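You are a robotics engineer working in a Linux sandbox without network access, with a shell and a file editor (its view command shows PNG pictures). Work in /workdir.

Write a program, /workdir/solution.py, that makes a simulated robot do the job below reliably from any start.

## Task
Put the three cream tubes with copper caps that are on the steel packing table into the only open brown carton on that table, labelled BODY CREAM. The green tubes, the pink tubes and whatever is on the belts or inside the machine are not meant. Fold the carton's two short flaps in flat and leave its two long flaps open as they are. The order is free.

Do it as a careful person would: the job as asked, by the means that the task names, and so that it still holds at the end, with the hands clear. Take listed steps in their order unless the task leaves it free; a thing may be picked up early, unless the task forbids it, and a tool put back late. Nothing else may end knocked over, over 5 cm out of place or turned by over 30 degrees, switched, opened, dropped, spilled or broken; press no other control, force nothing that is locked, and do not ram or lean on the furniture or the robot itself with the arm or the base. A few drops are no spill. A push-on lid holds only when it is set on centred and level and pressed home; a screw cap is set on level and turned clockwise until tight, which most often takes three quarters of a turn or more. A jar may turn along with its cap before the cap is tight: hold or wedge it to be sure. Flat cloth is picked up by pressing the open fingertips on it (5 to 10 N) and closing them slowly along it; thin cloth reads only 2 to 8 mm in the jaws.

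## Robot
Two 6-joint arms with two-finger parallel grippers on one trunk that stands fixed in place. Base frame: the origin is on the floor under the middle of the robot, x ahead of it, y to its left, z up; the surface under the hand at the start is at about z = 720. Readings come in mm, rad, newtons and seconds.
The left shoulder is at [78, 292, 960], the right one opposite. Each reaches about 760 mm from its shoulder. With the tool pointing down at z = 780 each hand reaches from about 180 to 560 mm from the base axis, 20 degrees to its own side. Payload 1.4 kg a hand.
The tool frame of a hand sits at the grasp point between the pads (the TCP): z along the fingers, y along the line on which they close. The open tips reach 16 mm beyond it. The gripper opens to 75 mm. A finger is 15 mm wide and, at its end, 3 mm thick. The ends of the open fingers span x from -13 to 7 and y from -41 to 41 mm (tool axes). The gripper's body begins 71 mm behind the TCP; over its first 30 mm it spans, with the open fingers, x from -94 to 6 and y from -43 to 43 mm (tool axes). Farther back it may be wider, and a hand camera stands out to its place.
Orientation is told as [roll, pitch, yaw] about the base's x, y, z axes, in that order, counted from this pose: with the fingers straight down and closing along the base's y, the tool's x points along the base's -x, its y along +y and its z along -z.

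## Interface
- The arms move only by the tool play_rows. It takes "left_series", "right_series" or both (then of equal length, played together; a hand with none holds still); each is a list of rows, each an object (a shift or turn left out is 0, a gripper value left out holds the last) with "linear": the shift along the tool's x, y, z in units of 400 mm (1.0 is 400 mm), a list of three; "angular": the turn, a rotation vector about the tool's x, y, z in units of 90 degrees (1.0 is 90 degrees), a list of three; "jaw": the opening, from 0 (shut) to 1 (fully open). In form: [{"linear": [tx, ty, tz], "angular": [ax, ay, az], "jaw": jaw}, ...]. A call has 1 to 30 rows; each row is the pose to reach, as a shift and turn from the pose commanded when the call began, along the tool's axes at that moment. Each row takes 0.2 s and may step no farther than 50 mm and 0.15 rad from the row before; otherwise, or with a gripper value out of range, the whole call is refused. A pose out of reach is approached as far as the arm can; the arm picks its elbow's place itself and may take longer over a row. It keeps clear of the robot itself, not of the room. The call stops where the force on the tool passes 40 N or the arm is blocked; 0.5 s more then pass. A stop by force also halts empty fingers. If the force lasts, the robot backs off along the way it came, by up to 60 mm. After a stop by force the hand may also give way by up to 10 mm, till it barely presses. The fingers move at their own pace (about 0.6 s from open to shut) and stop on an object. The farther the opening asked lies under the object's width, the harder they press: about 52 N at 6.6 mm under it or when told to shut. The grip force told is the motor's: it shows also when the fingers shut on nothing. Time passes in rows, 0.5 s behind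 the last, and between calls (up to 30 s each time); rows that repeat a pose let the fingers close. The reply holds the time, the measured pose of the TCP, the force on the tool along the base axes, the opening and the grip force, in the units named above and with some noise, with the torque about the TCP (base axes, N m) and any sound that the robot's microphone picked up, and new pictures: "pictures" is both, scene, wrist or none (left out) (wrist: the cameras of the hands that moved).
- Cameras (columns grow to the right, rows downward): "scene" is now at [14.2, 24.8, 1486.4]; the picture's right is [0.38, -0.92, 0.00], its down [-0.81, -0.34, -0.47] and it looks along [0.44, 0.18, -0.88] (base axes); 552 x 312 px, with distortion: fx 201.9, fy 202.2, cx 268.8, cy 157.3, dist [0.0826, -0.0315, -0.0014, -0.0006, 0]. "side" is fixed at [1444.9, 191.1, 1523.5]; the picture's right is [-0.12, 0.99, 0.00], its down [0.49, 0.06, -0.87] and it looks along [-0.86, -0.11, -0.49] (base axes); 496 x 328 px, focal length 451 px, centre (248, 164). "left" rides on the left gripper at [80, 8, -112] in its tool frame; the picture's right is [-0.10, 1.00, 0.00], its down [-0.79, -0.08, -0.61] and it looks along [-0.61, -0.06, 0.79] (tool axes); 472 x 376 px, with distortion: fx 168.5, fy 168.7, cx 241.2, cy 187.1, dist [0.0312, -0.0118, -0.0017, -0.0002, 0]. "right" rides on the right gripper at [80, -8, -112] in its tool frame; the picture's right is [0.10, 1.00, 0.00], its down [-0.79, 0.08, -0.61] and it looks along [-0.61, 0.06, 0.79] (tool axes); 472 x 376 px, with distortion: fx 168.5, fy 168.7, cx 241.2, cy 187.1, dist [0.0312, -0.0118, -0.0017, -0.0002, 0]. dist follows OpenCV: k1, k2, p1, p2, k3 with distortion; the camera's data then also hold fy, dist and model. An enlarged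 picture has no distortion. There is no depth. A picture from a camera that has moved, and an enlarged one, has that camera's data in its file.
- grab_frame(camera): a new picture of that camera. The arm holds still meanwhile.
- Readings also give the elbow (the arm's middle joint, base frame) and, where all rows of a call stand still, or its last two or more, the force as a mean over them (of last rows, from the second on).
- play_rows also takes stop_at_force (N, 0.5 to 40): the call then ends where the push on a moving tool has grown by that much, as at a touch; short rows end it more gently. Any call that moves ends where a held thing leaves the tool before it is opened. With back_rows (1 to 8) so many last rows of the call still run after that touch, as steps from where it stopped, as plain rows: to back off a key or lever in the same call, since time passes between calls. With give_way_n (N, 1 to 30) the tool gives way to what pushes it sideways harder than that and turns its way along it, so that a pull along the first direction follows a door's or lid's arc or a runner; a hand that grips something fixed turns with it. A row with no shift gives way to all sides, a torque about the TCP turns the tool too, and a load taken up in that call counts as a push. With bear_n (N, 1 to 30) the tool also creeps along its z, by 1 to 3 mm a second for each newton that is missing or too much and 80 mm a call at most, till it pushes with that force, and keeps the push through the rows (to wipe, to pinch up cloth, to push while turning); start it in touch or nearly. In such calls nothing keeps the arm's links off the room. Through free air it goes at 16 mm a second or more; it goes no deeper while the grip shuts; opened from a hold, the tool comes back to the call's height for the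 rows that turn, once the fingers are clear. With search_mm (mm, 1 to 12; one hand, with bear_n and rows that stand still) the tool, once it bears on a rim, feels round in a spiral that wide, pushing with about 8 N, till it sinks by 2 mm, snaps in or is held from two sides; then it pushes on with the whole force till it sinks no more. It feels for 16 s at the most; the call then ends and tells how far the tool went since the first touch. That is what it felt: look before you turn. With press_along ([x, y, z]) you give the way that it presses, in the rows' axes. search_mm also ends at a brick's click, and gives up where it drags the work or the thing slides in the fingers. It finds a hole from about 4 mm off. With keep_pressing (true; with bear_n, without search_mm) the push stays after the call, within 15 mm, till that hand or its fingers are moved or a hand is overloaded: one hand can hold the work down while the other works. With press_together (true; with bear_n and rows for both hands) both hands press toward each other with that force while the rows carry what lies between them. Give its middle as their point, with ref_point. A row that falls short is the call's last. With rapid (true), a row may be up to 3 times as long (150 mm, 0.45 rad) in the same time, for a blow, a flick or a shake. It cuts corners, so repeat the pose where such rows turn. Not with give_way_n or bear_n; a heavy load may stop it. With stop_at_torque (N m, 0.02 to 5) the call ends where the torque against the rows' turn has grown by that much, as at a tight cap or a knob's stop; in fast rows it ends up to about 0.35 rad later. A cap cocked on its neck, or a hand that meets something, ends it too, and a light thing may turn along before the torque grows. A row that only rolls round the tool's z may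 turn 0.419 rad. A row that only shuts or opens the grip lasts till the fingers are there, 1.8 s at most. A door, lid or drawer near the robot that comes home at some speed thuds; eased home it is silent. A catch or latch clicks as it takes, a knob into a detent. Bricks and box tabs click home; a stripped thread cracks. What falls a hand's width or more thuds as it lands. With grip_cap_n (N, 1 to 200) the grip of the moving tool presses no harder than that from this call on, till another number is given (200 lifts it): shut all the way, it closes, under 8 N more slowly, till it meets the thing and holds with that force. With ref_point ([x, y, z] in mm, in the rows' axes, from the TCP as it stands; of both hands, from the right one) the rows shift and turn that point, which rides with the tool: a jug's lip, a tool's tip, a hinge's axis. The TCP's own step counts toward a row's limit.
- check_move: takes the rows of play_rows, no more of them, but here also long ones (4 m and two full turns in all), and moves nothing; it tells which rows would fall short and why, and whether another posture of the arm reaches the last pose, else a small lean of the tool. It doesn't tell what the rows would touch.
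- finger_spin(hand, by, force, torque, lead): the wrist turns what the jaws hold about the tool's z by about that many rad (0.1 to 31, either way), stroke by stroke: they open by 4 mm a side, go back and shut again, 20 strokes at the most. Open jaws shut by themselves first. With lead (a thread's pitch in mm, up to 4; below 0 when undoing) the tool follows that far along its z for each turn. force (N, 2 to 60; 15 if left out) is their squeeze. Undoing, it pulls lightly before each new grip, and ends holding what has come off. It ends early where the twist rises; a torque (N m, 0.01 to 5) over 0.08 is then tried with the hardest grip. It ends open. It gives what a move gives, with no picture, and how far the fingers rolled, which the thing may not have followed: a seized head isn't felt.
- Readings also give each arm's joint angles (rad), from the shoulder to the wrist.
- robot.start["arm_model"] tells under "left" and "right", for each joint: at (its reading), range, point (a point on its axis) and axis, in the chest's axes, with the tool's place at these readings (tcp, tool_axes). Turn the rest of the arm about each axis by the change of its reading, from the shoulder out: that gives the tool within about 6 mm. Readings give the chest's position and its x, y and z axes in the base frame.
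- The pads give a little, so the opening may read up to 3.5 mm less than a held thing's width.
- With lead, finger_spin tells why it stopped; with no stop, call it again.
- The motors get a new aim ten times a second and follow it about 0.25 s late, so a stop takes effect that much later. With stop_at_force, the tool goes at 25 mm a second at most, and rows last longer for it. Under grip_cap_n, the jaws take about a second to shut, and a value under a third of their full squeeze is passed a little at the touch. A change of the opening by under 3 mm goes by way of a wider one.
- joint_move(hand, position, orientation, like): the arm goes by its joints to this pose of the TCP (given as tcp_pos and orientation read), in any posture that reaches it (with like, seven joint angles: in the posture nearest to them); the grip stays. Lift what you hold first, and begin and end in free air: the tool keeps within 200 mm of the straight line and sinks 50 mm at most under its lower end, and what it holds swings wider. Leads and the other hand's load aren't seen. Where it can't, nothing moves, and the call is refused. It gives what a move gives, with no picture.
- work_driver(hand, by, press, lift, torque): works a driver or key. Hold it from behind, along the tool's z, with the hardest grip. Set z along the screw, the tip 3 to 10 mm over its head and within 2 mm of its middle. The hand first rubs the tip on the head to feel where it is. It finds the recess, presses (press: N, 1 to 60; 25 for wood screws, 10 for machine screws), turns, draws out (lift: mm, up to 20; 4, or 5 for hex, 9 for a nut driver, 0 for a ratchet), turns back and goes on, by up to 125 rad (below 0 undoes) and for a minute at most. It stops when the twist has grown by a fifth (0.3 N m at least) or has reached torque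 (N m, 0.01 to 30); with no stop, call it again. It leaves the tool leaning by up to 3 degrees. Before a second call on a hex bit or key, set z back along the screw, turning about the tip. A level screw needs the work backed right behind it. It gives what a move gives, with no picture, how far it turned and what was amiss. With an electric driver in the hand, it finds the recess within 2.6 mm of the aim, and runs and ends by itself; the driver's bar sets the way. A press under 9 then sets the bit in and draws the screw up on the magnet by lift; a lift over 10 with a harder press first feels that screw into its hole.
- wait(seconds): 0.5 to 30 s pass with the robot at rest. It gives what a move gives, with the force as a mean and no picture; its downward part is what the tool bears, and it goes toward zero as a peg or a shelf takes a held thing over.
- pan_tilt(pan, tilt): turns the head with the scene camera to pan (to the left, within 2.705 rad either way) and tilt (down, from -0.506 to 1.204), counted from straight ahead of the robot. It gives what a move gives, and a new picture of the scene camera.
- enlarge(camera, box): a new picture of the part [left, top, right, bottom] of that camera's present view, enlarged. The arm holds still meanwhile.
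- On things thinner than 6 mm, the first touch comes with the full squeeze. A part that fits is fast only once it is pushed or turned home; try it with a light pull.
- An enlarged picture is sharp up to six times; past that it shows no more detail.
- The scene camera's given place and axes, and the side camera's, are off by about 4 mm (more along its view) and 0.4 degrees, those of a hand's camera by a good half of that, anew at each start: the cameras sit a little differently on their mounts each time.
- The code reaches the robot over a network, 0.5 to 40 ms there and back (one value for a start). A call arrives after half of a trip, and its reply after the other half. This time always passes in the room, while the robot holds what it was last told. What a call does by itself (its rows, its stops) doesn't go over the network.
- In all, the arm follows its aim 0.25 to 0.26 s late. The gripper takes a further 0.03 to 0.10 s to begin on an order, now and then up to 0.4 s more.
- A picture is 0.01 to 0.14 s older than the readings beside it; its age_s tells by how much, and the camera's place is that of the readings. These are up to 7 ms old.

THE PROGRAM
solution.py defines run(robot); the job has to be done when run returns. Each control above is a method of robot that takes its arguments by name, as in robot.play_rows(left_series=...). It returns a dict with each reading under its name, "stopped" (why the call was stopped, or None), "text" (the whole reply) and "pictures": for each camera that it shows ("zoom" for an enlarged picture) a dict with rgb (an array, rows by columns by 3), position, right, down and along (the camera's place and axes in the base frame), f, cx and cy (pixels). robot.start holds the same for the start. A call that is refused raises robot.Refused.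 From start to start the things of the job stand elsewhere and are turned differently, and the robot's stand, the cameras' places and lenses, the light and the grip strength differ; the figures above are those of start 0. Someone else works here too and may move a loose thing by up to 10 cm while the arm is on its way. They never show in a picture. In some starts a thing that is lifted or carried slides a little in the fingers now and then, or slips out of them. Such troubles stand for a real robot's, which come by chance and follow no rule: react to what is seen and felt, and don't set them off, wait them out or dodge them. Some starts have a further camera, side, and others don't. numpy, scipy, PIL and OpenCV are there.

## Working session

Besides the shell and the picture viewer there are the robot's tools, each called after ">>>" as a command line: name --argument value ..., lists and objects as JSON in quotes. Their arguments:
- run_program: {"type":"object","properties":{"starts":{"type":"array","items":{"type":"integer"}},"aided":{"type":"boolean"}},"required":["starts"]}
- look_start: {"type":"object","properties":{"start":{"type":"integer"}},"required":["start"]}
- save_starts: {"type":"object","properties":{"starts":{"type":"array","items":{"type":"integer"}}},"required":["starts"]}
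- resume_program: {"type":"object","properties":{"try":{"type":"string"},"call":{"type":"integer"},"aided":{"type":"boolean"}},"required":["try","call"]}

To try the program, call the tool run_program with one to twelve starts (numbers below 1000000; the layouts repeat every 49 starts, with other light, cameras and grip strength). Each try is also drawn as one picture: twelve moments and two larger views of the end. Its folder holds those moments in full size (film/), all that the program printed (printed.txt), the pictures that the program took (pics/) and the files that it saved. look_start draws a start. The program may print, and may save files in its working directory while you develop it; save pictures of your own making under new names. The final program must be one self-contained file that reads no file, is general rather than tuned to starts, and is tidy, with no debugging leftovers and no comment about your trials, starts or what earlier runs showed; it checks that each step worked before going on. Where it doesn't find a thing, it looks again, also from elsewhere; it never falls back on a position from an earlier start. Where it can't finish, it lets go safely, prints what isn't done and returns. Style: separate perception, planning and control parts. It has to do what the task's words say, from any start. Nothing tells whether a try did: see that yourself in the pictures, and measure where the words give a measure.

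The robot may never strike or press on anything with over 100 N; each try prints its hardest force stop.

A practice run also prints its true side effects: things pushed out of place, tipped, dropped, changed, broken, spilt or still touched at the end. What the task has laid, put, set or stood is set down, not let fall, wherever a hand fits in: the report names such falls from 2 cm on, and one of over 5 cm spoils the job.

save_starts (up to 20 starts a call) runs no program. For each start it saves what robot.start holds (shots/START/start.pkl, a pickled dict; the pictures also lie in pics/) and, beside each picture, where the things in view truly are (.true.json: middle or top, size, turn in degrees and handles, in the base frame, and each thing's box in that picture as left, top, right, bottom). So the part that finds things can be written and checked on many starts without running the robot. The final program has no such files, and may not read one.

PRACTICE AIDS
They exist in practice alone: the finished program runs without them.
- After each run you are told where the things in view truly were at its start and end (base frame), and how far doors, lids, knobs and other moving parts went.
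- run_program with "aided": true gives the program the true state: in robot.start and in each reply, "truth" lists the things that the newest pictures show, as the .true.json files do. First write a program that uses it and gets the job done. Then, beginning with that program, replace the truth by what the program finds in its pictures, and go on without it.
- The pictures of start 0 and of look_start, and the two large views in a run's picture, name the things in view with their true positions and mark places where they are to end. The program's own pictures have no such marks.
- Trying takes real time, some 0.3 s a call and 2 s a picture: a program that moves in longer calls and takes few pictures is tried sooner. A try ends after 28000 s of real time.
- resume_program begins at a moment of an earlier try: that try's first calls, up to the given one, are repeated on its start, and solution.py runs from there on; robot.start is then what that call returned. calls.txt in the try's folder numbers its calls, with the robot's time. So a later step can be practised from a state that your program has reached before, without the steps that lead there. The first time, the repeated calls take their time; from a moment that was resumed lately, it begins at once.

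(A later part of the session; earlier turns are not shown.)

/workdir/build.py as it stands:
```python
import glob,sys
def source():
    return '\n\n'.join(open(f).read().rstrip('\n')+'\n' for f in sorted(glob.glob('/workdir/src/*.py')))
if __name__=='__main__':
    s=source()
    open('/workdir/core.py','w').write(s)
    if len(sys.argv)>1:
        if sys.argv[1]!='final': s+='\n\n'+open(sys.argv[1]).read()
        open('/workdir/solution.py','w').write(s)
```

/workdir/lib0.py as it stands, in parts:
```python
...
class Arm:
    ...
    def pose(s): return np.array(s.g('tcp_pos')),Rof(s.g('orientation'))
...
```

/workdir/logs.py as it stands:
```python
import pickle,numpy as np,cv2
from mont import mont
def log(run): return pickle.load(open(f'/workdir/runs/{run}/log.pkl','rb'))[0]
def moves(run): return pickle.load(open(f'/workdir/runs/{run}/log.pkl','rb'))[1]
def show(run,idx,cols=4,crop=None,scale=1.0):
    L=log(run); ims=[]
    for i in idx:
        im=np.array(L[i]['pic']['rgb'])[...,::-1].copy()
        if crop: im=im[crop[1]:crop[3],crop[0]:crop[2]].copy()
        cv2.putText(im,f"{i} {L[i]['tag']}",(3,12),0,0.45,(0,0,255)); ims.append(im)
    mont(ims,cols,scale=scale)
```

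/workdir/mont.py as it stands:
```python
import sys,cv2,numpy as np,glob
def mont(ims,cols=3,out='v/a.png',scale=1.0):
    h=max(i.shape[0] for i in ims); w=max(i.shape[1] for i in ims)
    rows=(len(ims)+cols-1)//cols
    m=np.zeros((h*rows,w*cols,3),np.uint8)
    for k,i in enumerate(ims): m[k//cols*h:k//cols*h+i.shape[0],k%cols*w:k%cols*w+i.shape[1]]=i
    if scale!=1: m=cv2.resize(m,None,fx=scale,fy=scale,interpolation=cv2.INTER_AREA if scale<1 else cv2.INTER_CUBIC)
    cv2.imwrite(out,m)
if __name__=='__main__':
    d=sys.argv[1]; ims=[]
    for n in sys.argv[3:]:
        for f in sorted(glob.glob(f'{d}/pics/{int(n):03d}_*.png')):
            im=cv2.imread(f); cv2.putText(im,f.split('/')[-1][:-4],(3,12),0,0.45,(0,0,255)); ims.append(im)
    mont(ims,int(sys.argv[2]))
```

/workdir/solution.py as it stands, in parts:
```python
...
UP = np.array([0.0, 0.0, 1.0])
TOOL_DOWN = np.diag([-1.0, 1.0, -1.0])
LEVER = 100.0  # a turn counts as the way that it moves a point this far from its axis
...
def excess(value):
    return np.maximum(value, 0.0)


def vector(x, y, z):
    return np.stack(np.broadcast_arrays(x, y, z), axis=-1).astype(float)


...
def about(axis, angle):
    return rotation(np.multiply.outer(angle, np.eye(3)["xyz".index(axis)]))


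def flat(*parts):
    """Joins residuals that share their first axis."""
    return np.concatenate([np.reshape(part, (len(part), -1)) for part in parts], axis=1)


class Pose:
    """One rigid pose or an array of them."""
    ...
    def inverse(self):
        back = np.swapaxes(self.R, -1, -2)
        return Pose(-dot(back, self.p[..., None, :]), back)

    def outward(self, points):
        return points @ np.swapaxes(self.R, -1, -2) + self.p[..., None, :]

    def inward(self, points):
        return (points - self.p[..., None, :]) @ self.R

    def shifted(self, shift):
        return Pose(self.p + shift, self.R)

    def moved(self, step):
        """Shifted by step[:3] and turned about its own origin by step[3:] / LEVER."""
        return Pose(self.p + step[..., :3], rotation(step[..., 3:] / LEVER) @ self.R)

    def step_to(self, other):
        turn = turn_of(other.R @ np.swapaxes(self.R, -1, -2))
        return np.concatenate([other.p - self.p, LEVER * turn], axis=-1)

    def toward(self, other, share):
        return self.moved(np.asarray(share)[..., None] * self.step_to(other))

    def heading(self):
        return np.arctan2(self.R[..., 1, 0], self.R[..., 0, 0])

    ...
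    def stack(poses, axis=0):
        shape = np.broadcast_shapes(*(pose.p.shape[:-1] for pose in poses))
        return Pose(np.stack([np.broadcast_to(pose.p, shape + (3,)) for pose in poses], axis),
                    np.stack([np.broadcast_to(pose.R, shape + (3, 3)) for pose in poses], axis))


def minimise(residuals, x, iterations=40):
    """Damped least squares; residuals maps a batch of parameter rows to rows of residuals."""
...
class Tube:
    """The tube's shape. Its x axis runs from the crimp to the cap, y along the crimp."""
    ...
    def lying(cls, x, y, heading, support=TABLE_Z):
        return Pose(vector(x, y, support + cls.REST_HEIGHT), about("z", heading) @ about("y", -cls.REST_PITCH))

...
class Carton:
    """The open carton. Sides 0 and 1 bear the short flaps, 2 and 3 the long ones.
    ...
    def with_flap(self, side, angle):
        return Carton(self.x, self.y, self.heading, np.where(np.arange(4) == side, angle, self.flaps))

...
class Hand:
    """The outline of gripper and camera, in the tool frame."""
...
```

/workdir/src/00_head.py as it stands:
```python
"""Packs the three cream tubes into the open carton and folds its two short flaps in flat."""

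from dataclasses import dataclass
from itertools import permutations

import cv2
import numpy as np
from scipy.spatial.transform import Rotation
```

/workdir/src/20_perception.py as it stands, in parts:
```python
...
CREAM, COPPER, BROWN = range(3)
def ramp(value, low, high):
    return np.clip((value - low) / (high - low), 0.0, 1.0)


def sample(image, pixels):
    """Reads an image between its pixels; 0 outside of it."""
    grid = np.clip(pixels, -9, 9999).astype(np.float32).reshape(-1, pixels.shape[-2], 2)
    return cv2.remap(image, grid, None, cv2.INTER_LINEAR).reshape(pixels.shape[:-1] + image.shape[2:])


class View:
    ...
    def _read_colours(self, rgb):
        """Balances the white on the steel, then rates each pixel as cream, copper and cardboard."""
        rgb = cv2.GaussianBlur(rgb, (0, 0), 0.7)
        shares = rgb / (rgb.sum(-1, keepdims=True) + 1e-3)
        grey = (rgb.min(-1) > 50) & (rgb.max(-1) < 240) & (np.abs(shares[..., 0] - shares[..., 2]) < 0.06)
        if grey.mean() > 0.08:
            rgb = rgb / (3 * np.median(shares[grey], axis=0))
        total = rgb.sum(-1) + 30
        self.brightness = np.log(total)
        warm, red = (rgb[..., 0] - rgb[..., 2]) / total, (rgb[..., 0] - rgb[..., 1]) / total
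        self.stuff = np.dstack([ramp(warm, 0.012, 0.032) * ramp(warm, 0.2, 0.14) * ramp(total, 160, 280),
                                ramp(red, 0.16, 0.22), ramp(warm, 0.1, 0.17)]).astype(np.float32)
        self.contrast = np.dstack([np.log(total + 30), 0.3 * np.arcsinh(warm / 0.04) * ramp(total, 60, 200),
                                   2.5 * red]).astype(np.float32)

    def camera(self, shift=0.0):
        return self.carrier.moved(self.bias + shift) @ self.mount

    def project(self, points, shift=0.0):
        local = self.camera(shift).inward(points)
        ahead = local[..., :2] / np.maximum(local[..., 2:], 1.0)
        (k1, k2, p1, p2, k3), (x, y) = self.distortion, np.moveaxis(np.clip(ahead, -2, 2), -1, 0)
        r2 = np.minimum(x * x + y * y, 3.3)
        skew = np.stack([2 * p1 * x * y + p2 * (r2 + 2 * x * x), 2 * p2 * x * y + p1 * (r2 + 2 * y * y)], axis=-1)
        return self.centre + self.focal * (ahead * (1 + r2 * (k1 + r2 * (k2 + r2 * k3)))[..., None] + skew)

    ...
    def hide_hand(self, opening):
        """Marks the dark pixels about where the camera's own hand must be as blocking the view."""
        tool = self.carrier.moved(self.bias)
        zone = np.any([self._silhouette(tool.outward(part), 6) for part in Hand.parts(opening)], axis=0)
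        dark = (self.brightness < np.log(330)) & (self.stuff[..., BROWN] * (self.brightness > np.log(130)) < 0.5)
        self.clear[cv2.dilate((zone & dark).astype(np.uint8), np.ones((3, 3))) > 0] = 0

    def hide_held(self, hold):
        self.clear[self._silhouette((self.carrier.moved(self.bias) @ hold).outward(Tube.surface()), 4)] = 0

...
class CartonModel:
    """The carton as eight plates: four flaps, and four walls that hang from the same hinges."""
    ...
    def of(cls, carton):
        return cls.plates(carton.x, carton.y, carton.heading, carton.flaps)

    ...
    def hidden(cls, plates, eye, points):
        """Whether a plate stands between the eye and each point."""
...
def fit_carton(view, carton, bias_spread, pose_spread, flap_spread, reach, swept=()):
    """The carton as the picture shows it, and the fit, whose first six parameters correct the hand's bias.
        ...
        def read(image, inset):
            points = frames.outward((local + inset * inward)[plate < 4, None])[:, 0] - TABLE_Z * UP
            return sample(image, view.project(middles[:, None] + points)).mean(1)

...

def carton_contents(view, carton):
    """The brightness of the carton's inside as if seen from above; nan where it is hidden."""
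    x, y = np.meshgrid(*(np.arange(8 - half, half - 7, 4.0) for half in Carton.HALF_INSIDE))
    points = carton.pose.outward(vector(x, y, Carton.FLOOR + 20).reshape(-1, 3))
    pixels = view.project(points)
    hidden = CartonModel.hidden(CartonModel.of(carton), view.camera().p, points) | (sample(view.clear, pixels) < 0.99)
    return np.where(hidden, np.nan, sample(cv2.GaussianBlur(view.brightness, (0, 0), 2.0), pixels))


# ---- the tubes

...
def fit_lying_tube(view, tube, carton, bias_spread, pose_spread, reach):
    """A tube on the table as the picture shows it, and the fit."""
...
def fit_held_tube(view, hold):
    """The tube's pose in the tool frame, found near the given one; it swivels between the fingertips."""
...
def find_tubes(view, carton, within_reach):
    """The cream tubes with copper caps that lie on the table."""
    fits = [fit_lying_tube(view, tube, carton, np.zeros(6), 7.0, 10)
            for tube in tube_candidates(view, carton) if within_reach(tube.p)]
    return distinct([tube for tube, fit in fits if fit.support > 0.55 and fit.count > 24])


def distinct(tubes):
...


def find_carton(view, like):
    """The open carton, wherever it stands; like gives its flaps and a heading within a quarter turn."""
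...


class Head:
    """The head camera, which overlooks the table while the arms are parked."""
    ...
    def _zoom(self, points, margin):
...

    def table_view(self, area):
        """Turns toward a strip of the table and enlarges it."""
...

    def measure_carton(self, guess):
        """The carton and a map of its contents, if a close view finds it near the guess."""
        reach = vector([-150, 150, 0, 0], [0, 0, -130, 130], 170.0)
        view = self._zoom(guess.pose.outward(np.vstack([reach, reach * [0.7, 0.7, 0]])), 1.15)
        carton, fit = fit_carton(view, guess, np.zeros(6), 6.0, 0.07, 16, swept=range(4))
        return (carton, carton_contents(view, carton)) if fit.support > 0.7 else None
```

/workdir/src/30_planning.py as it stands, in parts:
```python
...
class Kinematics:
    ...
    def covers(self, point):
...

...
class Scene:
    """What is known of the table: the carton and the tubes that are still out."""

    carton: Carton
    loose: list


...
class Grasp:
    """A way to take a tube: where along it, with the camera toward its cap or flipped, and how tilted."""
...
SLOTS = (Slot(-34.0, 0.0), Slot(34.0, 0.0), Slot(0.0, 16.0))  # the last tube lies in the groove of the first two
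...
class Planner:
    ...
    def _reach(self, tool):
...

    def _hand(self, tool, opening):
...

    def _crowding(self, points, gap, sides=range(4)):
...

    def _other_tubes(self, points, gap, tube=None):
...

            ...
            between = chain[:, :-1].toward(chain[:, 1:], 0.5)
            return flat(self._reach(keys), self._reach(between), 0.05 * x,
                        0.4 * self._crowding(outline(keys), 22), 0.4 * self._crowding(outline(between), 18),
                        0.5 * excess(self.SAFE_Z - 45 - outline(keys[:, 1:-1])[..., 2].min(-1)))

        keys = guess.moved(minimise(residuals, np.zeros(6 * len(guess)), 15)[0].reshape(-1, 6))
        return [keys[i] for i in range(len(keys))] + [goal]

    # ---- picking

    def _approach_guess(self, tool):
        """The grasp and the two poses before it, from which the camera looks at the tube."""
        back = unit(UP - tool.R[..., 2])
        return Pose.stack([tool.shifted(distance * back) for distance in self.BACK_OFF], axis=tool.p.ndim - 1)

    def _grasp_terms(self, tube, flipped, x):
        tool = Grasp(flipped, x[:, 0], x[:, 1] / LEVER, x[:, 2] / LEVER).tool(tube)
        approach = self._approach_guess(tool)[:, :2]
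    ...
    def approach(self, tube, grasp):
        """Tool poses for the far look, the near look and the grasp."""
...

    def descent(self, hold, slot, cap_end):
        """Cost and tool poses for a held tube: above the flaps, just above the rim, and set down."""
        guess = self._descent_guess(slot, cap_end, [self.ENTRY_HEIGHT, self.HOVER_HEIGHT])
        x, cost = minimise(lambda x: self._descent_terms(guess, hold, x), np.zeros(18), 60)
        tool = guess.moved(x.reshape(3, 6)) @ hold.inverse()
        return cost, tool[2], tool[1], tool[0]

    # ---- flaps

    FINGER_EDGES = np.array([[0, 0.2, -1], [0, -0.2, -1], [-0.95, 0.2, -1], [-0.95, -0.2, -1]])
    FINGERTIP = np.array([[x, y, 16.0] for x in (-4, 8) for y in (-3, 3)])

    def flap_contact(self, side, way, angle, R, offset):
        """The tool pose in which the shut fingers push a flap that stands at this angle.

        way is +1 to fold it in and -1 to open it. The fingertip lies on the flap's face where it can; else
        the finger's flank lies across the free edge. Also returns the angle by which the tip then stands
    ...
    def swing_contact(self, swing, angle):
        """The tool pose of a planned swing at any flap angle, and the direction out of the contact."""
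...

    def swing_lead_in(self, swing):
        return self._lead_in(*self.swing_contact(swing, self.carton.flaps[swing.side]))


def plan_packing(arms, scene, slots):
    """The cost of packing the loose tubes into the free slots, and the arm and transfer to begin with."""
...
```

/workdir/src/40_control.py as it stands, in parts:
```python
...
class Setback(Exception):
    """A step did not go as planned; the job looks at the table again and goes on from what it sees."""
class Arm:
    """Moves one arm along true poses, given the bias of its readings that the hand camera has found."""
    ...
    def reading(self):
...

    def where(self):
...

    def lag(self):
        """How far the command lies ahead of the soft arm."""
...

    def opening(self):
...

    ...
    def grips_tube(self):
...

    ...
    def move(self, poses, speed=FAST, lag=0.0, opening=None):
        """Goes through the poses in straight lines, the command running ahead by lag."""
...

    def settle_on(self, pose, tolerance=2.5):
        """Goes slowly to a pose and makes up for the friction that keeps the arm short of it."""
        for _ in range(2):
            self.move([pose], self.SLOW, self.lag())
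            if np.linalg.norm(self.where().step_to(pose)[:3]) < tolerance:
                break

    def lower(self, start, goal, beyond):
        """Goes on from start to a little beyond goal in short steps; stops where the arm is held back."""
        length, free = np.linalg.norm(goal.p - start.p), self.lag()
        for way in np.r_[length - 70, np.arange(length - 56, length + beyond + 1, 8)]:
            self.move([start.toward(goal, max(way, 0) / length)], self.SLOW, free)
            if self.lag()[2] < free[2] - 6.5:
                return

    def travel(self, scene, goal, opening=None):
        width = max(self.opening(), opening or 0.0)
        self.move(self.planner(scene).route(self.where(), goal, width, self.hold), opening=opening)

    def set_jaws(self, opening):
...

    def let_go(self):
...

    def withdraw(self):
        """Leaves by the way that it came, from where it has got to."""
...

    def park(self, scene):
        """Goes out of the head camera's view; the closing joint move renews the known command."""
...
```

```bash
cd /workdir; python3 - <<'E'
s=open('src/20_perception.py').read()
a=s.index("def carton_contents"); b=s.index("# ---- the tubes")
s=s[:a]+'''def carton_filling(view, carton):
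    """The share of the carton's floor, as far as it is in view, that tubes cover."""
    x, y = np.meshgrid(*(np.arange(4 - half, half, 4.0) for half in Carton.HALF_INSIDE))
    points = carton.pose.outward(vector(x, y, Carton.FLOOR + 15).reshape(-1, 3))
    pixels = view.project(points)
    shown = ~CartonModel.hidden(CartonModel.of(carton), view.camera().p, points) & (sample(view.clear, pixels) > 0.99)
    return np.sum(sample(view.warmth, pixels)[shown] < 0.2) / max(shown.sum(), 1)


'''+s[b:]
s=s.replace('''        self.brightness = np.log(total)
''','')
s=s.replace('''        self.stuff = np.dstack([ramp(warm''','''        self.brightness, self.warmth = total / 3, (rgb[..., 0] - rgb[..., 2] + 6) / (total - 20)
        self.stuff = np.dstack([ramp(warm''')
s=s.replace("dark = (self.brightness < np.log(330)) & (self.stuff[..., BROWN] * (self.brightness > np.log(130)) < 0.5)","dark = self.brightness < np.where(self.stuff[..., BROWN] < 0.5, 110, 45)")
a=s.index("    def measure_carton")
s=s[:a]+'''    def _measure_carton(self, guess):
        reach = vector([-150, 150, 0, 0], [0, 0, -130, 130], 170.0)
        view = self._zoom(guess.pose.outward(np.vstack([reach, reach * [0.7, 0.7, 0]])), 1.15)
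        carton, fit = fit_carton(view, guess, np.zeros(6), 6.0, 0.07, 16, swept=range(4))
        return carton if fit.support > 0.7 else None

    def locate_carton(self, view, known):
        """Measures the carton in a close view: where it last stood, else where the table view shows it."""
        carton = known and self._measure_carton(known)
        if not carton:
            guess = find_carton(view, known or Carton(0.0, 0.0, 0.0))
            carton = guess and self._measure_carton(guess)
        return carton
'''
open('src/20_perception.py','w').write(s)

s=open('src/30_planning.py').read()
s=s.replace('''    # ---- picking
''','''    def lookout(self, point):
        """A pose in free air from which the hand's camera looks down from about over a point."""
        way = point - self.kinematics.base
        R = about("z", np.arctan2(way[1], way[0])) @ TOOL_DOWN
        guess = Pose(vector(point[0], point[1], self.SAFE_Z + 60) - 70 * R[:, 0], R)

        def residuals(x):
            tool = guess.moved(x)
            return flat(self._reach(tool), excess(self.SAFE_Z - self._hand(tool, Hand.FULL_OPENING)[..., 2]), 0.1 * x)

        return guess.moved(minimise(residuals, np.zeros(6))[0])

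    # ---- picking
''')
s=s.replace('''    # ---- flaps
''','''    def set_down(self, hold, origin):
        """Tool poses high over and on a free spot of the table, near where the held tube came from."""
        def poses(x):
            tube = Tube.lying(origin.p[0] + x[:, 0], origin.p[1] + x[:, 1], origin.heading() + x[:, 2] / LEVER)
            return Pose.stack([tube.shifted(height * UP) for height in (100.0, 0.0)], axis=1)

        def residuals(x):
            tool = poses(x) @ hold.inverse()
            points = np.concatenate([self._hand(tool, Grasp.RELEASE), poses(x).outward(self.TUBE_SURFACE)], axis=-2)
            return flat(self._reach(tool), self._crowding(points, 25), self._other_tubes(points, 25), 0.2 * x)

        tool = poses(minimise(residuals, np.zeros(3))[0][None])[0] @ hold.inverse()
        return tool[0], tool[1]

    # ---- flaps
''')
s=s.replace('''    def swing_lead_in(self, swing):''','''    def swing_path(self, swing, first, last):
        angles = np.linspace(first, last, int(abs(last - first) / 0.14) + 2)
        return [self.swing_contact(swing, angle)[0] for angle in angles]

    def swing_lead_in(self, swing):''')
s+='''

def plan_swing(arms, scene, side, target):
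    return min(((arm.planner(scene).swing(side, target), arm) for arm in arms), key=lambda pair: pair[0].cost)
'''
open('src/30_planning.py','w').write(s)

s=open('src/40_control.py').read()
a=s.index("    def lower("); b=s.index("    def travel(")
s=s[:a]+'''    def lower(self, start, goal, beyond, lag):
        """Goes down from start to a little beyond goal in steps; stops where it trails by more than its free lag."""
        length = np.linalg.norm(goal.p - start.p)
        for left in np.r_[np.arange(length - 20, 44, -20), np.arange(32, -beyond - 1, -8)]:
            self.move([goal.toward(start, left / length)], self.SLOW, lag)
            if self.lag()[2] < min(lag[2], 0) - 6:
                return

'''+s[b:]
open('src/40_control.py','w').write(s)
E
cat > src/50_job.py <<'E'
# ======================================================================================
# The job: look, choose a step, do it, check it
# ======================================================================================

class Job:
    """Looks at the table before every step, so that it can go on from whatever has happened."""

    MAX_STEPS, MAX_TRIES = 30, 4
    FLAT, SPREAD = np.radians(90.0), np.radians(-80.0)
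    FLAT_ENOUGH, STILL_OPEN = np.radians(6.0), np.radians(9.0)
    FIRST_LOOK, NEXT_LOOK = np.array([6.0, 6, 6, 5.5, 5.5, 5.5]), np.full(6, 3.0)  # how unsure the hand's pose is
    EASY = 70.0  # the cost of a plan that keeps well clear of everything

    def __init__(self, robot):
        self.head = Head(robot)
        self.arms = [Arm(robot, side) for side in ("left", "right")]
        self.scene = Scene(None, [])
        self.filled = []  # the slots that hold a tube
        self.carried = None  # the transfer under way
        self.open_flaps = None  # the flaps' angles as they were found
        self.tries = Counter()

    def free_slots(self):
        return [slot for slot in SLOTS if slot not in self.filled]

    def carrier(self):
        return next((arm for arm in self.arms if arm.hold is not None), None)

    def tubes_on_table(self):
        return len(self.free_slots()) - bool(self.carrier())

    def within_reach(self, point):
        return any(arm.kinematics.covers(point) for arm in self.arms)

    def may_try(self, what, limit=MAX_TRIES):
        self.tries[what] += 1
        return self.tries[what] <= limit

    # ---- looking

    def survey(self):
        """Finds the carton and the loose tubes with the head camera, turning it if any of them is missing."""
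        for arm in self.arms:
            arm.park(self.scene)
        carton, loose = None, []
        for area in Head.AREAS:
            view = self.head.table_view(area)
            carton = carton or self.head.locate_carton(view, self.scene.carton)
            loose = distinct(loose + find_tubes(view, carton, self.within_reach))
            if carton and len(loose) >= self.tubes_on_table():
                break
        if not carton:
            raise Setback("the open carton is not to be seen")
        self.scene = Scene(carton, loose)
        if self.open_flaps is None:
            self.open_flaps = carton.flaps
        while self.filled and len(loose) > self.tubes_on_table():
            self.filled.pop()

    def search(self):
        """Looks beside, behind and into the carton with the hands' cameras for a tube that the head misses."""
        middle = self.scene.carton.pose.p
        nearer = min(self.arms, key=lambda arm: np.linalg.norm(arm.kinematics.base - middle))
        for arm, offset in ((nearer, [0, 0, 0]), (self.arms[0], [60, 250, 0]), (self.arms[1], [60, -250, 0])):
            arm.travel(self.scene, arm.planner(self.scene).lookout(middle + offset), Hand.FULL_OPENING)
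            view = self.aim_at_carton(arm, self.FIRST_LOOK)
            self.scene.loose = find_tubes(view, self.scene.carton, self.within_reach)
            if not self.scene.loose and not any(offset):
                if carton_filling(view, self.scene.carton) > 0.3 * len(self.filled) + 0.1:
                    self.filled.append(self.carried.slot if self.carried else self.free_slots()[0])
                    return
            arm.park(self.scene)
            if self.scene.loose:
                return

    @staticmethod
    def adopt(arm, view, fit, what):
        """Takes over the hand's bias from a fit, unless the thing has been moved."""
        if fit.support < 0.55 or fit.count < 20 or np.linalg.norm(fit.x[:3]) > 22:
            raise Setback(f"{what} is not where it was")
        arm.bias = view.bias = arm.bias + fit.x[:6]

    def aim_at_tube(self, arm, tube, spread):
        view = arm.view()
        tube, fit = fit_lying_tube(view, tube, self.scene.carton, spread, 1.5, 36)
        self.adopt(arm, view, fit, "the tube")
        return tube

    def aim_at_carton(self, arm, spread, flap=None):
        """Corrects the hand's bias by the carton, and measures the held tube or the flap that is being pushed."""
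        view, carton, pushed = arm.view(), self.scene.carton, np.arange(4) == flap
        if arm.hold is not None:
            self.measure_hold(arm, view)
            view.hide_held(arm.hold)
        found, fit = fit_carton(view, carton, spread, 0.3, np.where(pushed, 0.14, 0.03), 36, np.flatnonzero(pushed))
        self.adopt(arm, view, fit, "the carton")
        self.scene.carton = Carton(carton.x, carton.y, carton.heading, np.where(pushed, found.flaps, carton.flaps))
        return view

    @staticmethod
    def measure_hold(arm, view):
        hold, fit = fit_held_tube(view, arm.hold)
        if fit.support < 0.5:
            raise Setback("the tube has shifted in the fingers")
        arm.hold = hold

    # ---- tubes

    def pick(self, arm, plan):
        tube = plan.tube
        far, _, _ = arm.planner(self.scene).approach(tube, plan.grasp)
        arm.travel(self.scene, far, Grasp.OPENING)
        tube = self.aim_at_tube(arm, tube, self.FIRST_LOOK)
        far, near, _ = arm.planner(self.scene).approach(tube, plan.grasp)
        arm.way_out = [far]
        arm.move([near], Arm.SLOW)
        tube = self.aim_at_tube(arm, tube, self.NEXT_LOOK)
        far, near, grip = arm.planner(self.scene).approach(tube, plan.grasp)
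        arm.way_out, lag = [near, far], arm.lag()
        arm.move([near, grip], Arm.SLOW, lag)
        arm.settle_on(grip)
        arm.set_jaws(0.0)
        if not arm.grips_tube():
            arm.set_jaws(Grasp.OPENING)
            raise Setback("the fingers missed the tube")
        arm.hold, self.carried = arm.where().inverse() @ tube, plan
        self.scene.loose.remove(plan.tube)
        arm.withdraw()
        self.measure_hold(arm, arm.view())

    def place(self, arm):
        slot, cap_end = self.carried.slot, self.carried.cap_end

        def poses():
            return arm.planner(self.scene).descent(arm.hold, slot, cap_end)[1:]

        arm.travel(self.scene, poses()[0])
        self.aim_at_carton(arm, self.FIRST_LOOK)
        hover, entry, _ = poses()
        arm.way_out = [hover]
        arm.move([hover.toward(entry, 0.3), entry], Arm.SLOW)
        self.aim_at_carton(arm, self.NEXT_LOOK)
        hover, entry, rest = poses()
        arm.way_out = [rest.toward(entry, 0.3), entry, hover]
        arm.lower(entry, rest, slot.lift + 8, arm.lag())
        height = (arm.where() @ arm.hold).p[2] - Carton.FLOOR_Z - Tube.REST_HEIGHT
        if height > 26 + 16 * len(self.filled):
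            raise Setback("the tube did not get down into the carton")
        arm.let_go()
        arm.withdraw()
        if carton_filling(self.aim_at_carton(arm, self.NEXT_LOOK), self.scene.carton) > 0.06:
            self.filled.append(slot)
            self.carried = None

    def put_back(self, arm):
        high, rest = arm.planner(self.scene).set_down(arm.hold, self.carried.tube)
        arm.travel(self.scene, high)
        arm.way_out = [high]
        arm.lower(high, rest, 16, arm.lag())
        arm.let_go()
        arm.withdraw()
        self.carried = None

    def go_on_carrying(self, arm):
        """Finds a new way into the carton for a tube that is still held, or lays it down to be gripped anew."""
        self.measure_hold(arm, arm.view())
        planner, lift = arm.planner(self.scene), min(slot.lift for slot in self.free_slots())
        ways = [(planner.descent(arm.hold, slot, cap_end)[0], slot, cap_end)
                for slot in self.free_slots() if slot.lift == lift for cap_end in (0, 1)]
        cost, self.carried.slot, self.carried.cap_end = min(ways, key=lambda way: way[0])
        if cost < 2 * self.EASY and self.may_try(("carry", id(self.carried)), 1):
            self.place(arm)
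        else:
            self.put_back(arm)

    def pack_next(self):
        """Packs one tube, or first spreads a short flap wider if that makes room for the hand's camera."""
        cost, arm, plan = plan_packing(self.arms, self.scene, self.free_slots())
        for side in (0, 1):
            if cost > self.EASY and self.scene.carton.flaps[side] > self.SPREAD + 0.3 and self.tries["spread", side] < 2:
                roomier = Scene(self.scene.carton.with_flap(side, self.SPREAD), self.scene.loose)
                if plan_packing(self.arms, roomier, self.free_slots())[0] < 0.7 * cost:
                    self.tries["spread", side] += 1
                    return self.swing(side, self.SPREAD)
        self.pick(arm, plan)
        self.place(arm)

    # ---- flaps

    def swing(self, side, target):
        """Pushes a flap round its hinge with the shut fingers; the last steps go by its measured angle."""
        plan, arm = plan_swing(self.arms, self.scene, side, target)

        def planner():
            return arm.planner(self.scene)

        def left_to_go():
            return plan.way * (target - self.scene.carton.flaps[side])

        arm.set_jaws(0.0)
        arm.travel(self.scene, planner().swing_lead_in(plan)[0])
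        self.aim_at_carton(arm, self.FIRST_LOOK, side)
        back, beside = planner().swing_lead_in(plan)
        arm.way_out = [back]
        arm.move([back, beside], Arm.SLOW)
        self.aim_at_carton(arm, self.NEXT_LOOK, side)
        for push in range(8):
            now, left = self.scene.carton.flaps[side], left_to_go()
            if left < np.radians(2):
                break
            goal = now + plan.way * (min(left - 0.3, 1.0) if left > 0.5 else left - 0.1 if left > 0.2 else left)
            path = planner().swing_path(plan, now, goal)
            slack = path[0].step_to(arm.where()) if push and left <= 0.5 else np.zeros(6)
            if np.linalg.norm(slack[:3]) > 18:
                raise Setback("the flap does not follow the fingers")
            contact, normal = planner().swing_contact(plan, goal)
            arm.way_out = [contact.shifted(30 * normal), contact.shifted(30 * normal + 25 * UP)]
            arm.move(path[1:] if push else path, Arm.SLOW, slack + arm.lag() * slack.any())
            self.scene.carton = self.scene.carton.with_flap(side, goal)
            self.aim_at_carton(arm, self.NEXT_LOOK, side)
        arm.withdraw()

    def flaps_amiss(self):
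        """The flaps that do not stand as they should in the end, with the angles that they should have."""
        flaps = self.scene.carton.flaps
        return ([(side, self.open_flaps[side]) for side in (2, 3)
                 if abs(flaps[side] - self.open_flaps[side]) > self.STILL_OPEN]
                + [(side, self.FLAT) for side in (0, 1) if abs(flaps[side] - self.FLAT) > self.FLAT_ENOUGH])

    # ---- the whole

    def step(self):
        """Does the next thing that the table calls for; False when nothing is left to try."""
        self.survey()
        if self.carrier():
            self.go_on_carrying(self.carrier())
            return True
        if self.free_slots() and not self.scene.loose and self.may_try(("search", len(self.filled)), 2):
            self.search()
            if not self.scene.loose:
                return True
        amiss = [(side, angle) for side, angle in self.flaps_amiss() if self.tries["flap", side] < self.MAX_TRIES]
        amiss = [(side, angle) for side, angle in amiss if side >= 2 or not self.scene.loose]
        if amiss:
            side, angle = min(amiss, key=lambda flap: (flap[0] < 2, plan_swing(self.arms, self.scene, *flap)[0].cost))
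            self.tries["flap", side] += 1
            self.swing(side, angle)
        elif self.scene.loose:
            self.pack_next()
        return bool(amiss or self.scene.loose or self.filled and self.carried is None and False)

    def work(self):
        for _ in range(self.MAX_STEPS):
            try:
                if not self.step():
                    break
            except (Setback, self.head.robot.Refused) as setback:
                print(f"Looking again: {setback}")
E
python3 - <<'E'
s=open('/workdir/src/50_job.py').read()
s=s.replace('''        elif self.scene.loose:
            self.pack_next()
        return bool(amiss or self.scene.loose or self.filled and self.carried is None and False)
''','''        elif self.scene.loose:
            self.pack_next()
        else:
            return False
        return True
''')
s+='''
    def finish(self):
        """Lays down what is still held and takes the hands clear."""
        for arm in self.arms:
            try:
                if arm.hold is not None:
                    self.put_back(arm)
                arm.park(self.scene)
            except (Setback, self.head.robot.Refused) as setback:
                print(f"The {arm.side} hand may not be clear: {setback}")

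    def report(self):
        undone = [f"{len(self.free_slots())} of the tubes are not known to be in the carton"] * bool(self.free_slots())
        if not self.scene.carton:
            undone.append("the open carton was not found")
        else:
            undone += [f"a {'short' if side < 2 else 'long'} flap stands at {np.degrees(self.scene.carton.flaps[side]):.0f}"
                       f" instead of {np.degrees(angle):.0f} degrees" for side, angle in self.flaps_amiss()]
        print("Not done: " + "; ".join(undone) if undone else "Done: three tubes packed and both short flaps folded in.")


def run(robot):
    job = Job(robot)
    job.work()
    job.finish()
    job.report()
'''
open('/workdir/src/50_job.py','w').write(s)
s=open('/workdir/src/00_head.py').read()
s=s.replace("from dataclasses import dataclass\n","from collections import Counter\nfrom dataclasses import dataclass\n")
open('/workdir/src/00_head.py','w').write(s)
s=open('/workdir/src/40_control.py').read()
s=s.replace('''        """Goes slowly to a pose and makes up for the friction that keeps the arm short of it."""
        for _ in range(2):
            self.move([pose], self.SLOW, self.lag())
            if np.linalg.norm(self.where().step_to(pose)[:3]) < tolerance:
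                break
''','''        """Makes up for the friction that has kept the arm short of a pose."""
        if np.linalg.norm(self.where().p - pose.p) > tolerance:
            self.move([pose], self.SLOW, np.clip(self.lag(), -10, 10))
''').replace("tolerance=2.5","tolerance=3.0")
open('/workdir/src/40_control.py','w').write(s)
E
cat > dev_log.py <<'E'
import pickle,time,sys,traceback
LOG=[]; MOVES=[]; TAG=['']
np.set_printoptions(precision=1,suppress=True,linewidth=200)
def _things(r,name): return [t for t in r.get('truth',[]) if name in t['name']]
_play=Arm._play
def _play2(self,commands,opening=None,**o):
    before=self.command
    try: _play(self,commands,opening,**o)
    finally:
        MOVES.append((self.side,[(c.p,c.R) for c in [before]+commands],{k:v for k,v in self.reply.items() if k not in('pictures','truth')}))
        extra=[l for l in self.reply['text'].split('\n') if 'heard' in l or 'reach' in l]
        print(f"      {sys._getframe(2).f_code.co_name} {self.side} t={self.reply['clock']} p={self.where().p} lag={self.lag()[:3]} o={self.opening()} {self.reply['stopped'] or ''} {extra or ''}")
Arm._play=_play2
class Spy:
    def __init__(self,robot): self._r=robot; self.job=None
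    def __getattr__(self,n):
        f=getattr(self._r,n)
        if n not in('grab_frame','enlarge','pan_tilt'): return f
        def g(**k):
            r=f(**k); arm=[a for a in self.job.arms if a.side==k.get('camera')]; arm=arm[0] if arm else None
            names=[x.name for x in traceback.extract_stack()[-6:-1]]
            c=self.job.scene.carton
            LOG.append(dict(tag='/'.join(x for x in names if x not in('step','work','run','w','view','_zoom','<module>','_run')),pic=list(r['pictures'].values())[0],truth=r.get('truth',[]),side=arm.side if arm else None,
              tool=(arm.reading().p,arm.reading().R) if arm else None,opening=arm.opening() if arm else None,bias=arm.bias if arm else None,
              hold=(arm.hold.p,arm.hold.R) if arm and arm.hold is not None else None,carton=(c.x,c.y,c.heading,c.flaps) if c else None))
            if r.get('truth') and (arm or 'measure' in LOG[-1]['tag']):
                print('         TRUE',[(t['name'][:5],t['now']) for t in _things(r,'carton flap')],[t['centre'] for t in _things(r,'cardboard')+_things(r,'body cream')])
            return r
        return g
def _wrap(owner,name,fmt):
    f=getattr(owner,name) if owner else globals()[name]
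    def w(*a,**k):
        t=time.process_time(); r=f(*a,**k); s=fmt(r,*a)
        if s: print(s,f'({time.process_time()-t:.1f}s)' if time.process_time()-t>1 else '')
        return r
    if owner: setattr(owner,name,w)
    else: globals()[name]=w
_wrap(None,'fit_carton',lambda r,*a: f"   #{len(LOG)-1} carton {r[0].pose.p[:2]} {np.degrees(r[0].heading):.1f} flaps {np.degrees(r[0].flaps)} +-{np.degrees(r[1].error[9:11])} bias {a[0].bias+r[1].x[:6]} sup {r[1].support:.2f}/{r[1].count}")
_wrap(None,'fit_lying_tube',lambda r,*a: f"   #{len(LOG)-1} tube {r[0].p[:2]} {np.degrees(r[0].heading()):.1f} bias {a[0].bias+r[1].x[:6]} sup {r[1].support:.2f}/{r[1].count}")
_wrap(None,'fit_held_tube',lambda r,*a: f"   #{len(LOG)-1} held d={r[1].x[6:]} tip {r[0].inward(Hand.TIP[None])[0]} sup {r[1].support:.2f}/{r[1].count}")
_wrap(None,'carton_filling',lambda r,*a: f"   filling {r:.2f}")
_wrap(None,'plan_packing',lambda r,*a: f"PLAN total {r[0]:.0f} flaps {np.degrees(a[1].carton.flaps[:2])} {r[1].side} cost {r[2].cost:.0f} tube {r[2].tube.p[:2]} flip {r[2].grasp.flipped} place {r[2].grasp.place:.0f} pitch {np.degrees(r[2].grasp.pitch):.0f} tilt {np.degrees(r[2].grasp.tilt):.0f} {r[2].slot} end {r[2].cap_end}")
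_wrap(None,'plan_swing',lambda r,*a: f"SWINGPLAN side {a[2]} to {np.degrees(a[3]):.0f} {r[1].side} cost {r[0].cost:.0f}")
_wrap(Planner,'descent',lambda r,*a: f"   descent cost {r[0]:.0f} rest {a[0].carton.pose.inward((r[3]@a[1]).p[None])[0]}")
_wrap(Job,'survey',lambda r,j: f"SURVEY carton {j.scene.carton.pose.p[:2]} {np.degrees(j.scene.carton.heading):.1f} flaps {np.degrees(j.scene.carton.flaps)} loose {[t.p[:2].round().tolist() for t in j.scene.loose]} filled {len(j.filled)}")
_wrap(Arm,'lower',lambda r,a,*b: f"   lowered: tube at {(a.where()@a.hold).p}")
_init=Job.__init__
def _init2(self,robot): robot.job=self; _init(self,robot)
Job.__init__=_init2
_run=run
def run(robot):
    out=sys.stdout; f=open('trace.txt','w'); keep=[]
    class T:
        def write(self,s):
            f.write(s)
            if s.startswith(('Looking','Done','Not done','The ')): keep.append(s)
        def flush(self): f.flush()
    sys.stdout=T()
    try: _run(Spy(robot))
    finally:
        sys.stdout=out; f.close(); print('\n'.join(keep)); pickle.dump((LOG,MOVES),open('log.pkl','wb'))
E
python3 build.py dev_log.py; python3 -m pyflakes solution.py 2>&1 | head; python3 -c "import solution"
```

```text
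python3.13: No module named pyflakes
```

>>> run_program --starts '[21,6]' --aided true

```text
start 21: the program ran to its end; ended at 233 s after 124 calls; force stops 0; side effects: none; picture: runs/013_start21/film.png
truly, at the start (base frame, mm): body cream tube middle [430.0, 354.0, 730.0], turned 0.0 degrees; cardboard carton middle [450.0, 108.0, 777.0], turned 136.0 degrees; body cream tube middle [370.0, -206.0, 730.0], turned 0.0 degrees; body cream tube middle [510.0, -206.0, 730.0], turned 0.0 degrees; left carton flap middle [531.0, 30.0, 859.0], turned to -35.0 degrees (shut 90.0, open 0.0); right carton flap middle [369.0, 186.0, 859.0], turned to -35.0 degrees (shut 90.0, open 0.0); tube cap middle [370.0, -286.0, 740.0], turned 0.0 degrees; tube cap middle [510.0, -285.0, 740.0], turned 0.0 degrees; carton belt button middle [630.0, -495.0, 791.0], slid to -0.0 (shut 0.0, open 4.0); rubber stamp middle [470.0, -580.0, 759.0], turned -85.0 degrees; back carton flap middle [389.0, 44.0, 862.0], turned to -35.0 degrees (shut 90.0, open 0.0); tube cap middle [337.0, 677.0, 740.0], turned 178.0 degrees; lot card middle [335.0, -610.0, 721.0], turned -90.0 degrees; tray belt button middle [630.0, -555.0, 791.0], slid to -0.0 (shut 0.0, open 4.0); belt speed switch middle [711.0, -525.0, 800.0], turned to -40.0 degrees (shut -40.0, open 40.0); foot balm tube middle [340.0, 756.0, 730.0], turned 178.0 degrees
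truly, at the end (base frame, mm): body cream tube middle [432.0, 93.0, 736.0], turned 53.0 degrees; cardboard carton middle [452.0, 107.0, 777.0], turned 136.0 degrees; body cream tube middle [469.0, 130.0, 736.0], turned 48.0 degrees; body cream tube middle [440.0, 120.0, 755.0], turned 47.0 degrees; left carton flap middle [495.0, 65.0, 832.0], turned to 89.7 degrees (shut 90.0, open 0.0); right carton flap middle [408.0, 148.0, 831.0], turned to 90.8 degrees (shut 90.0, open 0.0); lot card middle [335.0, -610.0, 721.0], turned -90.0 degrees; tube cap middle [337.0, 677.0, 740.0], turned 178.0 degrees; foot balm tube middle [340.0, 756.0, 730.0], turned 178.0 degrees; rubber stamp middle [470.0, -580.0, 759.0], turned -85.0 degrees; ink pad middle [460.0, -695.0, 728.0], turned -90.0 degrees; foot balm tube middle [409.0, 754.0, 730.0], turned -6.0 degrees
truly, parts that move: left carton flap turns from 90 (shut) to 0 (open) degrees: -35 at the start, -35.7 to 89.7 on the way, 89.7 at the end; right carton flap turns from 90 (shut) to 0 (open) degrees: -35 at the start, -35 to 90.9 on the way, 90.8 at the end; carton belt button slides from 0 (shut) to 4 (open) mm: -0 at the start, -0 to -0 on the way, -0 at the end; back carton flap turns from 90 (shut) to 0 (open) degrees: -35 at the start, -35 to -34.9 on the way, -34.9 at the end; tray belt button slides from 0 (shut) to 4 (open) mm: -0 at the start, -0 to -0 on the way, -0 at the end; belt speed switch turns from -40 (shut) to 40 (open) degrees: -40 at the start, -40 to -40 on the way, -40 at the end; front carton flap turns from 90 (shut) to 0 (open) degrees: -35 at the start, -35 to -34.9 on the way, -34.9 at the end; tube belt button slides from 0 (shut) to 4 (open) mm: -0 at the start, -0 to -0 on the way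, -0 at the end
Done: three tubes packed and both short flaps folded in.

start 6: the program ran to its end; ended at 221 s after 112 calls; force stops 0; side effects: none; picture: runs/013_start6/film.png
truly, at the start (base frame, mm): body cream tube middle [580.0, 304.0, 730.0], turned 0.0 degrees; cardboard carton middle [531.0, -6.0, 777.0], turned 7.0 degrees; body cream tube middle [520.0, -257.0, 730.0], turned 0.0 degrees; body cream tube middle [660.0, -256.0, 730.0], turned 0.0 degrees; left carton flap middle [419.0, -19.0, 859.0], turned to -35.0 degrees (shut 90.0, open 0.0); right carton flap middle [643.0, 7.0, 859.0], turned to -35.0 degrees (shut 90.0, open 0.0); front carton flap middle [541.0, -94.0, 862.0], turned to -35.0 degrees (shut 90.0, open 0.0); back carton flap middle [521.0, 82.0, 862.0], turned to -35.0 degrees (shut 90.0, open 0.0); tube cap middle [488.0, 627.0, 740.0], turned 178.0 degrees; foot balm tube middle [490.0, 706.0, 730.0], turned 178.0 degrees
truly, at the end (base frame, mm): body cream tube middle [580.0, 304.0, 730.0], turned 0.0 degrees; cardboard carton middle [511.0, -14.0, 777.0], turned 9.0 degrees; body cream tube middle [520.0, -257.0, 730.0], turned 0.0 degrees; body cream tube middle [660.0, -256.0, 730.0], turned 0.0 degrees; left carton flap middle [452.0, -23.0, 834.0], turned to 86.1 degrees (shut 90.0, open 0.0); right carton flap middle [570.0, -4.0, 832.0], turned to 88.6 degrees (shut 90.0, open 0.0); tube cap middle [488.0, 627.0, 740.0], turned 178.0 degrees; lot card middle [485.0, -660.0, 721.0], turned -90.0 degrees; foot balm tube middle [490.0, 706.0, 730.0], turned 178.0 degrees
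truly, parts that move: left carton flap turns from 90 (shut) to 0 (open) degrees: -35 at the start, -35 to 86.3 on the way, 86.1 at the end; right carton flap turns from 90 (shut) to 0 (open) degrees: -35 at the start, -35 to 88.6 on the way, 88.6 at the end; front carton flap turns from 90 (shut) to 0 (open) degrees: -35 at the start, -35 to -34.9 on the way, -34.9 at the end; back carton flap turns from 90 (shut) to 0 (open) degrees: -35 at the start, -35 to -34.9 on the way, -34.9 at the end; carton belt button slides from 0 (shut) to 4 (open) mm: -0 at the start, -0 to -0 on the way, -0 at the end; tray belt button slides from 0 (shut) to 4 (open) mm: -0 at the start, -0 to -0 on the way, -0 at the end; belt speed switch turns from -40 (shut) to 40 (open) degrees: -40 at the start, -40 to -40 on the way, -40 at the end; front carton flap turns from 90 (shut) to 0 (open) degrees: -35 at the start, -35 to -35 on the way, -35 at the end
Looking again: the carton is not where it was
Not done: 3 of the tubes are not known to be in the carton
```

```bash
cd /workdir; cut -c1-230 runs/013_start6/trace.txt | grep -v "TRUE\|  move " | head -60; python3 - <<'E'
from logs import *
show('013_start6',[0,1,2,3,4,6],3)
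E
```

```text
      travel left t=2.7 p=[ 199.5  518.9 1019.5] lag=[0.5 1.1 0.5] o=74.8  
      travel right t=7.7 p=[ 199.6 -519.1 1022.2] lag=[ 0.4 -0.9 -2.2] o=75.1  
   #1 carton [540.7  -2.5] 6.6 flaps [-35.5 -37.  -36.5 -36.4] +-[3.3 1.4] bias [0. 0. 0. 0. 0. 0.] sup 0.88/163 
   #1 carton [644.   10.9] 8.2 flaps [-35.  -36.8 -36.2 -35.8] +-[3.4 1.7] bias [0. 0. 0. 0. 0. 0.] sup 0.43/159 
   #1 carton [516.1 -29.1] -84.3 flaps [-35.  -36.4 -35.1 -36.2] +-[3.4 1.7] bias [0. 0. 0. 0. 0. 0.] sup 0.41/165 
   #1 carton [647.1   0.4] -7.0 flaps [-34.9 -34.3 -34.6 -35. ] +-[3.4 1.8] bias [0. 0. 0. 0. 0. 0.] sup 0.35/158 
   #1 carton [650.7   7.3] -31.7 flaps [-35.1 -34.4 -34.8 -34.8] +-[3.4 2. ] bias [0. 0. 0. 0. 0. 0.] sup 0.27/166 
   #1 carton [540.9   4.2] 16.5 flaps [-35.  -34.8 -35.  -35. ] +-[3.3 1.6] bias [0. 0. 0. 0. 0. 0.] sup 0.37/159 
   #2 carton [540.3  -3.1] 6.7 flaps [-36.7 -36.7 -36.9 -36.9] +-[3.3 0.8] bias [0. 0. 0. 0. 0. 0.] sup 0.85/163 (1.1s)
SURVEY carton [540.3  -3.1] 6.7 flaps [-36.7 -36.7 -36.9 -36.9] loose [] filled 0 (7.8s)
      travel right t=26.3 p=[578.4  18.  967.2] lag=[-1.8  1.4 -4.7] o=75.1  
   #7 carton [540.3  -3.1] 6.7 flaps [-36.4 -36.7 -37.1 -36.3] +-[1.6 1.7] bias [ 2.4 -7.1 -4.9  0.8  4.4 -4.1] sup 0.83/79 
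   #7 tube [732. -76.] 180.0 bias [ 2.4 -7.1 -4.9  0.8  4.4 -4.1] sup 0.00/0 
   filling 0.00 
      travel right t=33.9 p=[ 204.7 -528.1 1014.1] lag=[-2.3  1.   1. ] o=75.1  
      travel left t=39.6 p=[632.4 245.4 966. ] lag=[ 0.8 -1.7 -3.9] o=74.8  
   #8 carton [540.3  -3.1] 6.7 flaps [-36.8 -36.7 -36.6 -36.9] +-[1.5 1.7] bias [ 6.5  4.5  3.3 -1.6 -3.2  2.4] sup 0.85/43 
      travel left t=45.8 p=[ 210.5  525.9 1022.9] lag=[-4.  -1.4  0.4] o=74.8  
      travel right t=51.4 p=[ 634.3 -249.9  967.7] lag=[-1.  -0.3 -5.6] o=75.1  
   #9 carton [540.3  -3.1] 6.7 flaps [-36.8 -36.7 -36.9 -35.7] +-[1.6 1.7] bias [ 1.  -3.7 -2.6  5.2  4.4 -2.8] sup 0.82/40 
      travel right t=57.8 p=[ 202.4 -524.7 1016. ] lag=[-1.4  1.   1.4] o=75.1  
   #12 carton [540.3  -3.1] 6.7 flaps [-37.7 -36.7 -36.9 -36.9] +-[3.4 0.8] bias [0. 0. 0. 0. 0. 0.] sup 0.84/163 (1.0s)
SURVEY carton [540.3  -3.1] 6.7 flaps [-37.7 -36.7 -36.9 -36.9] loose [] filled 0 (5.3s)
      travel right t=74.1 p=[578.   17.9 967.8] lag=[-1.4  1.5 -5.3] o=75.1  
   #17 carton [540.3  -3.1] 6.7 flaps [-37.3 -36.7 -37.  -36.3] +-[1.6 1.7] bias [ 2.1 -6.4 -4.8  0.6  4.1 -4.4] sup 0.81/79 
   #17 tube [752.4 -60.2] 165.1 bias [ 2.1 -6.4 -4.8  0.6  4.1 -4.4] sup 0.62/10 
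   filling 0.00 
      travel right t=81.7 p=[ 205.3 -529.2 1013.6] lag=[-3.2  2.8  1.6] o=75.1  
      travel left t=87.3 p=[631.1 246.3 966.2] lag=[ 2.1 -2.6 -4.1] o=74.8  
   #18 carton [540.3  -3.1] 6.7 flaps [-37.6 -36.7 -36.7 -36.9] +-[1.4 1.7] bias [ 6.3  3.5  4.3 -1.6 -3.2  2.1] sup 0.86/48 
      travel left t=93.5 p=[ 209.   523.7 1022.7] lag=[-2.7 -0.2  1.6] o=74.8  
      travel right t=99.2 p=[ 631.7 -252.9  966.5] lag=[ 1.6  2.7 -4.4] o=75.1  
   #19 carton [540.3  -3.1] 6.7 flaps [-37.7 -36.7 -36.9 -35.8] +-[1.6 1.7] bias [ 1.  -3.5 -2.9  5.1  4.8 -3. ] sup 0.82/40 
      travel right t=105.6 p=[ 204.3 -525.1 1015.3] lag=[-3.3  1.6  1.8] o=75.1  
   #22 carton [540.2  -3.1] 6.7 flaps [-38.4 -36.7 -36.9 -36.9] +-[3.5 0.8] bias [0. 0. 0. 0. 0. 0.] sup 0.83/163 (1.1s)
SURVEY carton [540.2  -3.1] 6.7 flaps [-38.4 -36.7 -36.9 -36.9] loose [] filled 0 (5.5s)
SWINGPLAN side 0 to 90 left cost 187 (1.3s)
SWINGPLAN side 1 to 90 left cost 3 
SWINGPLAN side 1 to 90 left cost 3 
      swing left t=121.0 p=[ 201.   520.5 1018.6] lag=[-1.  -0.5  1.4] o=0.0  
      travel left t=127.2 p=[369.5 -20.4 920.9] lag=[-1.   0.2 -6.4] o=0.0  
   #27 carton [540.2  -3.1] 6.7 flaps [-38.4 -36.3 -37.  -36.7] +-[1.7 1.1] bias [ 4.4 -4.4  4.  -3.  -2.  -0. ] sup 0.87/93 
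      swing left t=128.9 p=[382.7 -23.6 883.4] lag=[ 1.1  2.  -5.7] o=0.0  
   #28 carton [540.3  -3.1] 6.7 flaps [-38.4 -36.2 -37.  -36.9] +-[1.7 0.9] bias [ 3.1 -5.5  4.5 -2.8 -1.7 -0.5] sup 0.81/80 
      swing left t=131.7 p=[451.9 -13.  899.5] lag=[ 2.3 -0.4 -2.3] o=0.0  
   #29 carton [540.2  -3.1] 6.7 flaps [-38.   18.3 -36.2 -36.4] +-[1.6 0.9] bias [ 4.3 -5.6  5.6 -2.7 -2.  -0. ] sup 0.81/103 
      swing left t=134.0 p=[490.  -10.8 868.7] lag=[ 1.7  1.5 -4.4] o=0.0  
   #30 carton [540.2  -3.1] 6.7 flaps [-38.2  72.8 -36.3 -36.5] +-[1.6 1.7] bias [ 5.5 -5.6  5.1 -1.9 -2.2 -0.3] sup 0.87/85 
      swing left t=135.2 p=[495.2 -10.1 857.6] lag=[ 0.5  1.  -4.3] o=0.0  
   #31 carton [540.2  -3.1] 6.7 flaps [-38.3  85.5 -36.4 -36.6] +-[1.7 2.3] bias [ 5.7 -5.7  4.6 -1.6 -2.2 -0.4] sup 0.86/81 
      swing left t=136.2 p=[495.4 -10.  855.4] lag=[ 0.9  0.8 -6.2] o=0.0  
   #32 carton [540.2  -3.1] 6.7 flaps [-38.3  88.1 -36.4 -36.6] +-[1.7 2.6] bias [ 5.7 -5.8  4.5 -1.5 -2.2 -0.4] sup 0.84/79 
      withdraw left t=137.8 p=[494.5  -9.5 905.2] lag=[ 0.6  0.5 -1. ] o=0.0  
      travel left t=144.3 p=[ 206.9  516.1 1022.8] lag=[-1.2 -1.9  1.7] o=0.0  
   #35 carton [540.4  -3. ] 6.7 flaps [-39.1  86.7 -36.8 -36.9] +-[3.6 1.4] bias [0. 0. 0. 0. 0. 0.] sup 0.87/163 
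SURVEY carton [540.4  -3. ] 6.7 flaps [-39.1  86.7 -36.8 -36.9] loose [] filled 0 (4.1s)
SWINGPLAN side 0 to 90 left cost 194 (1.2s)
SWINGPLAN side 0 to 90 left cost 194 (1.1s)
      swing left t=156.1 p=[ 201.3  521.5 1018.5] lag=[-1.3 -1.5  1.5] o=0.0  
      travel left t=162.5 p=[676.8  75.8 924.5] lag=[-0.7 -1.6 -9.7] o=0.0  
```

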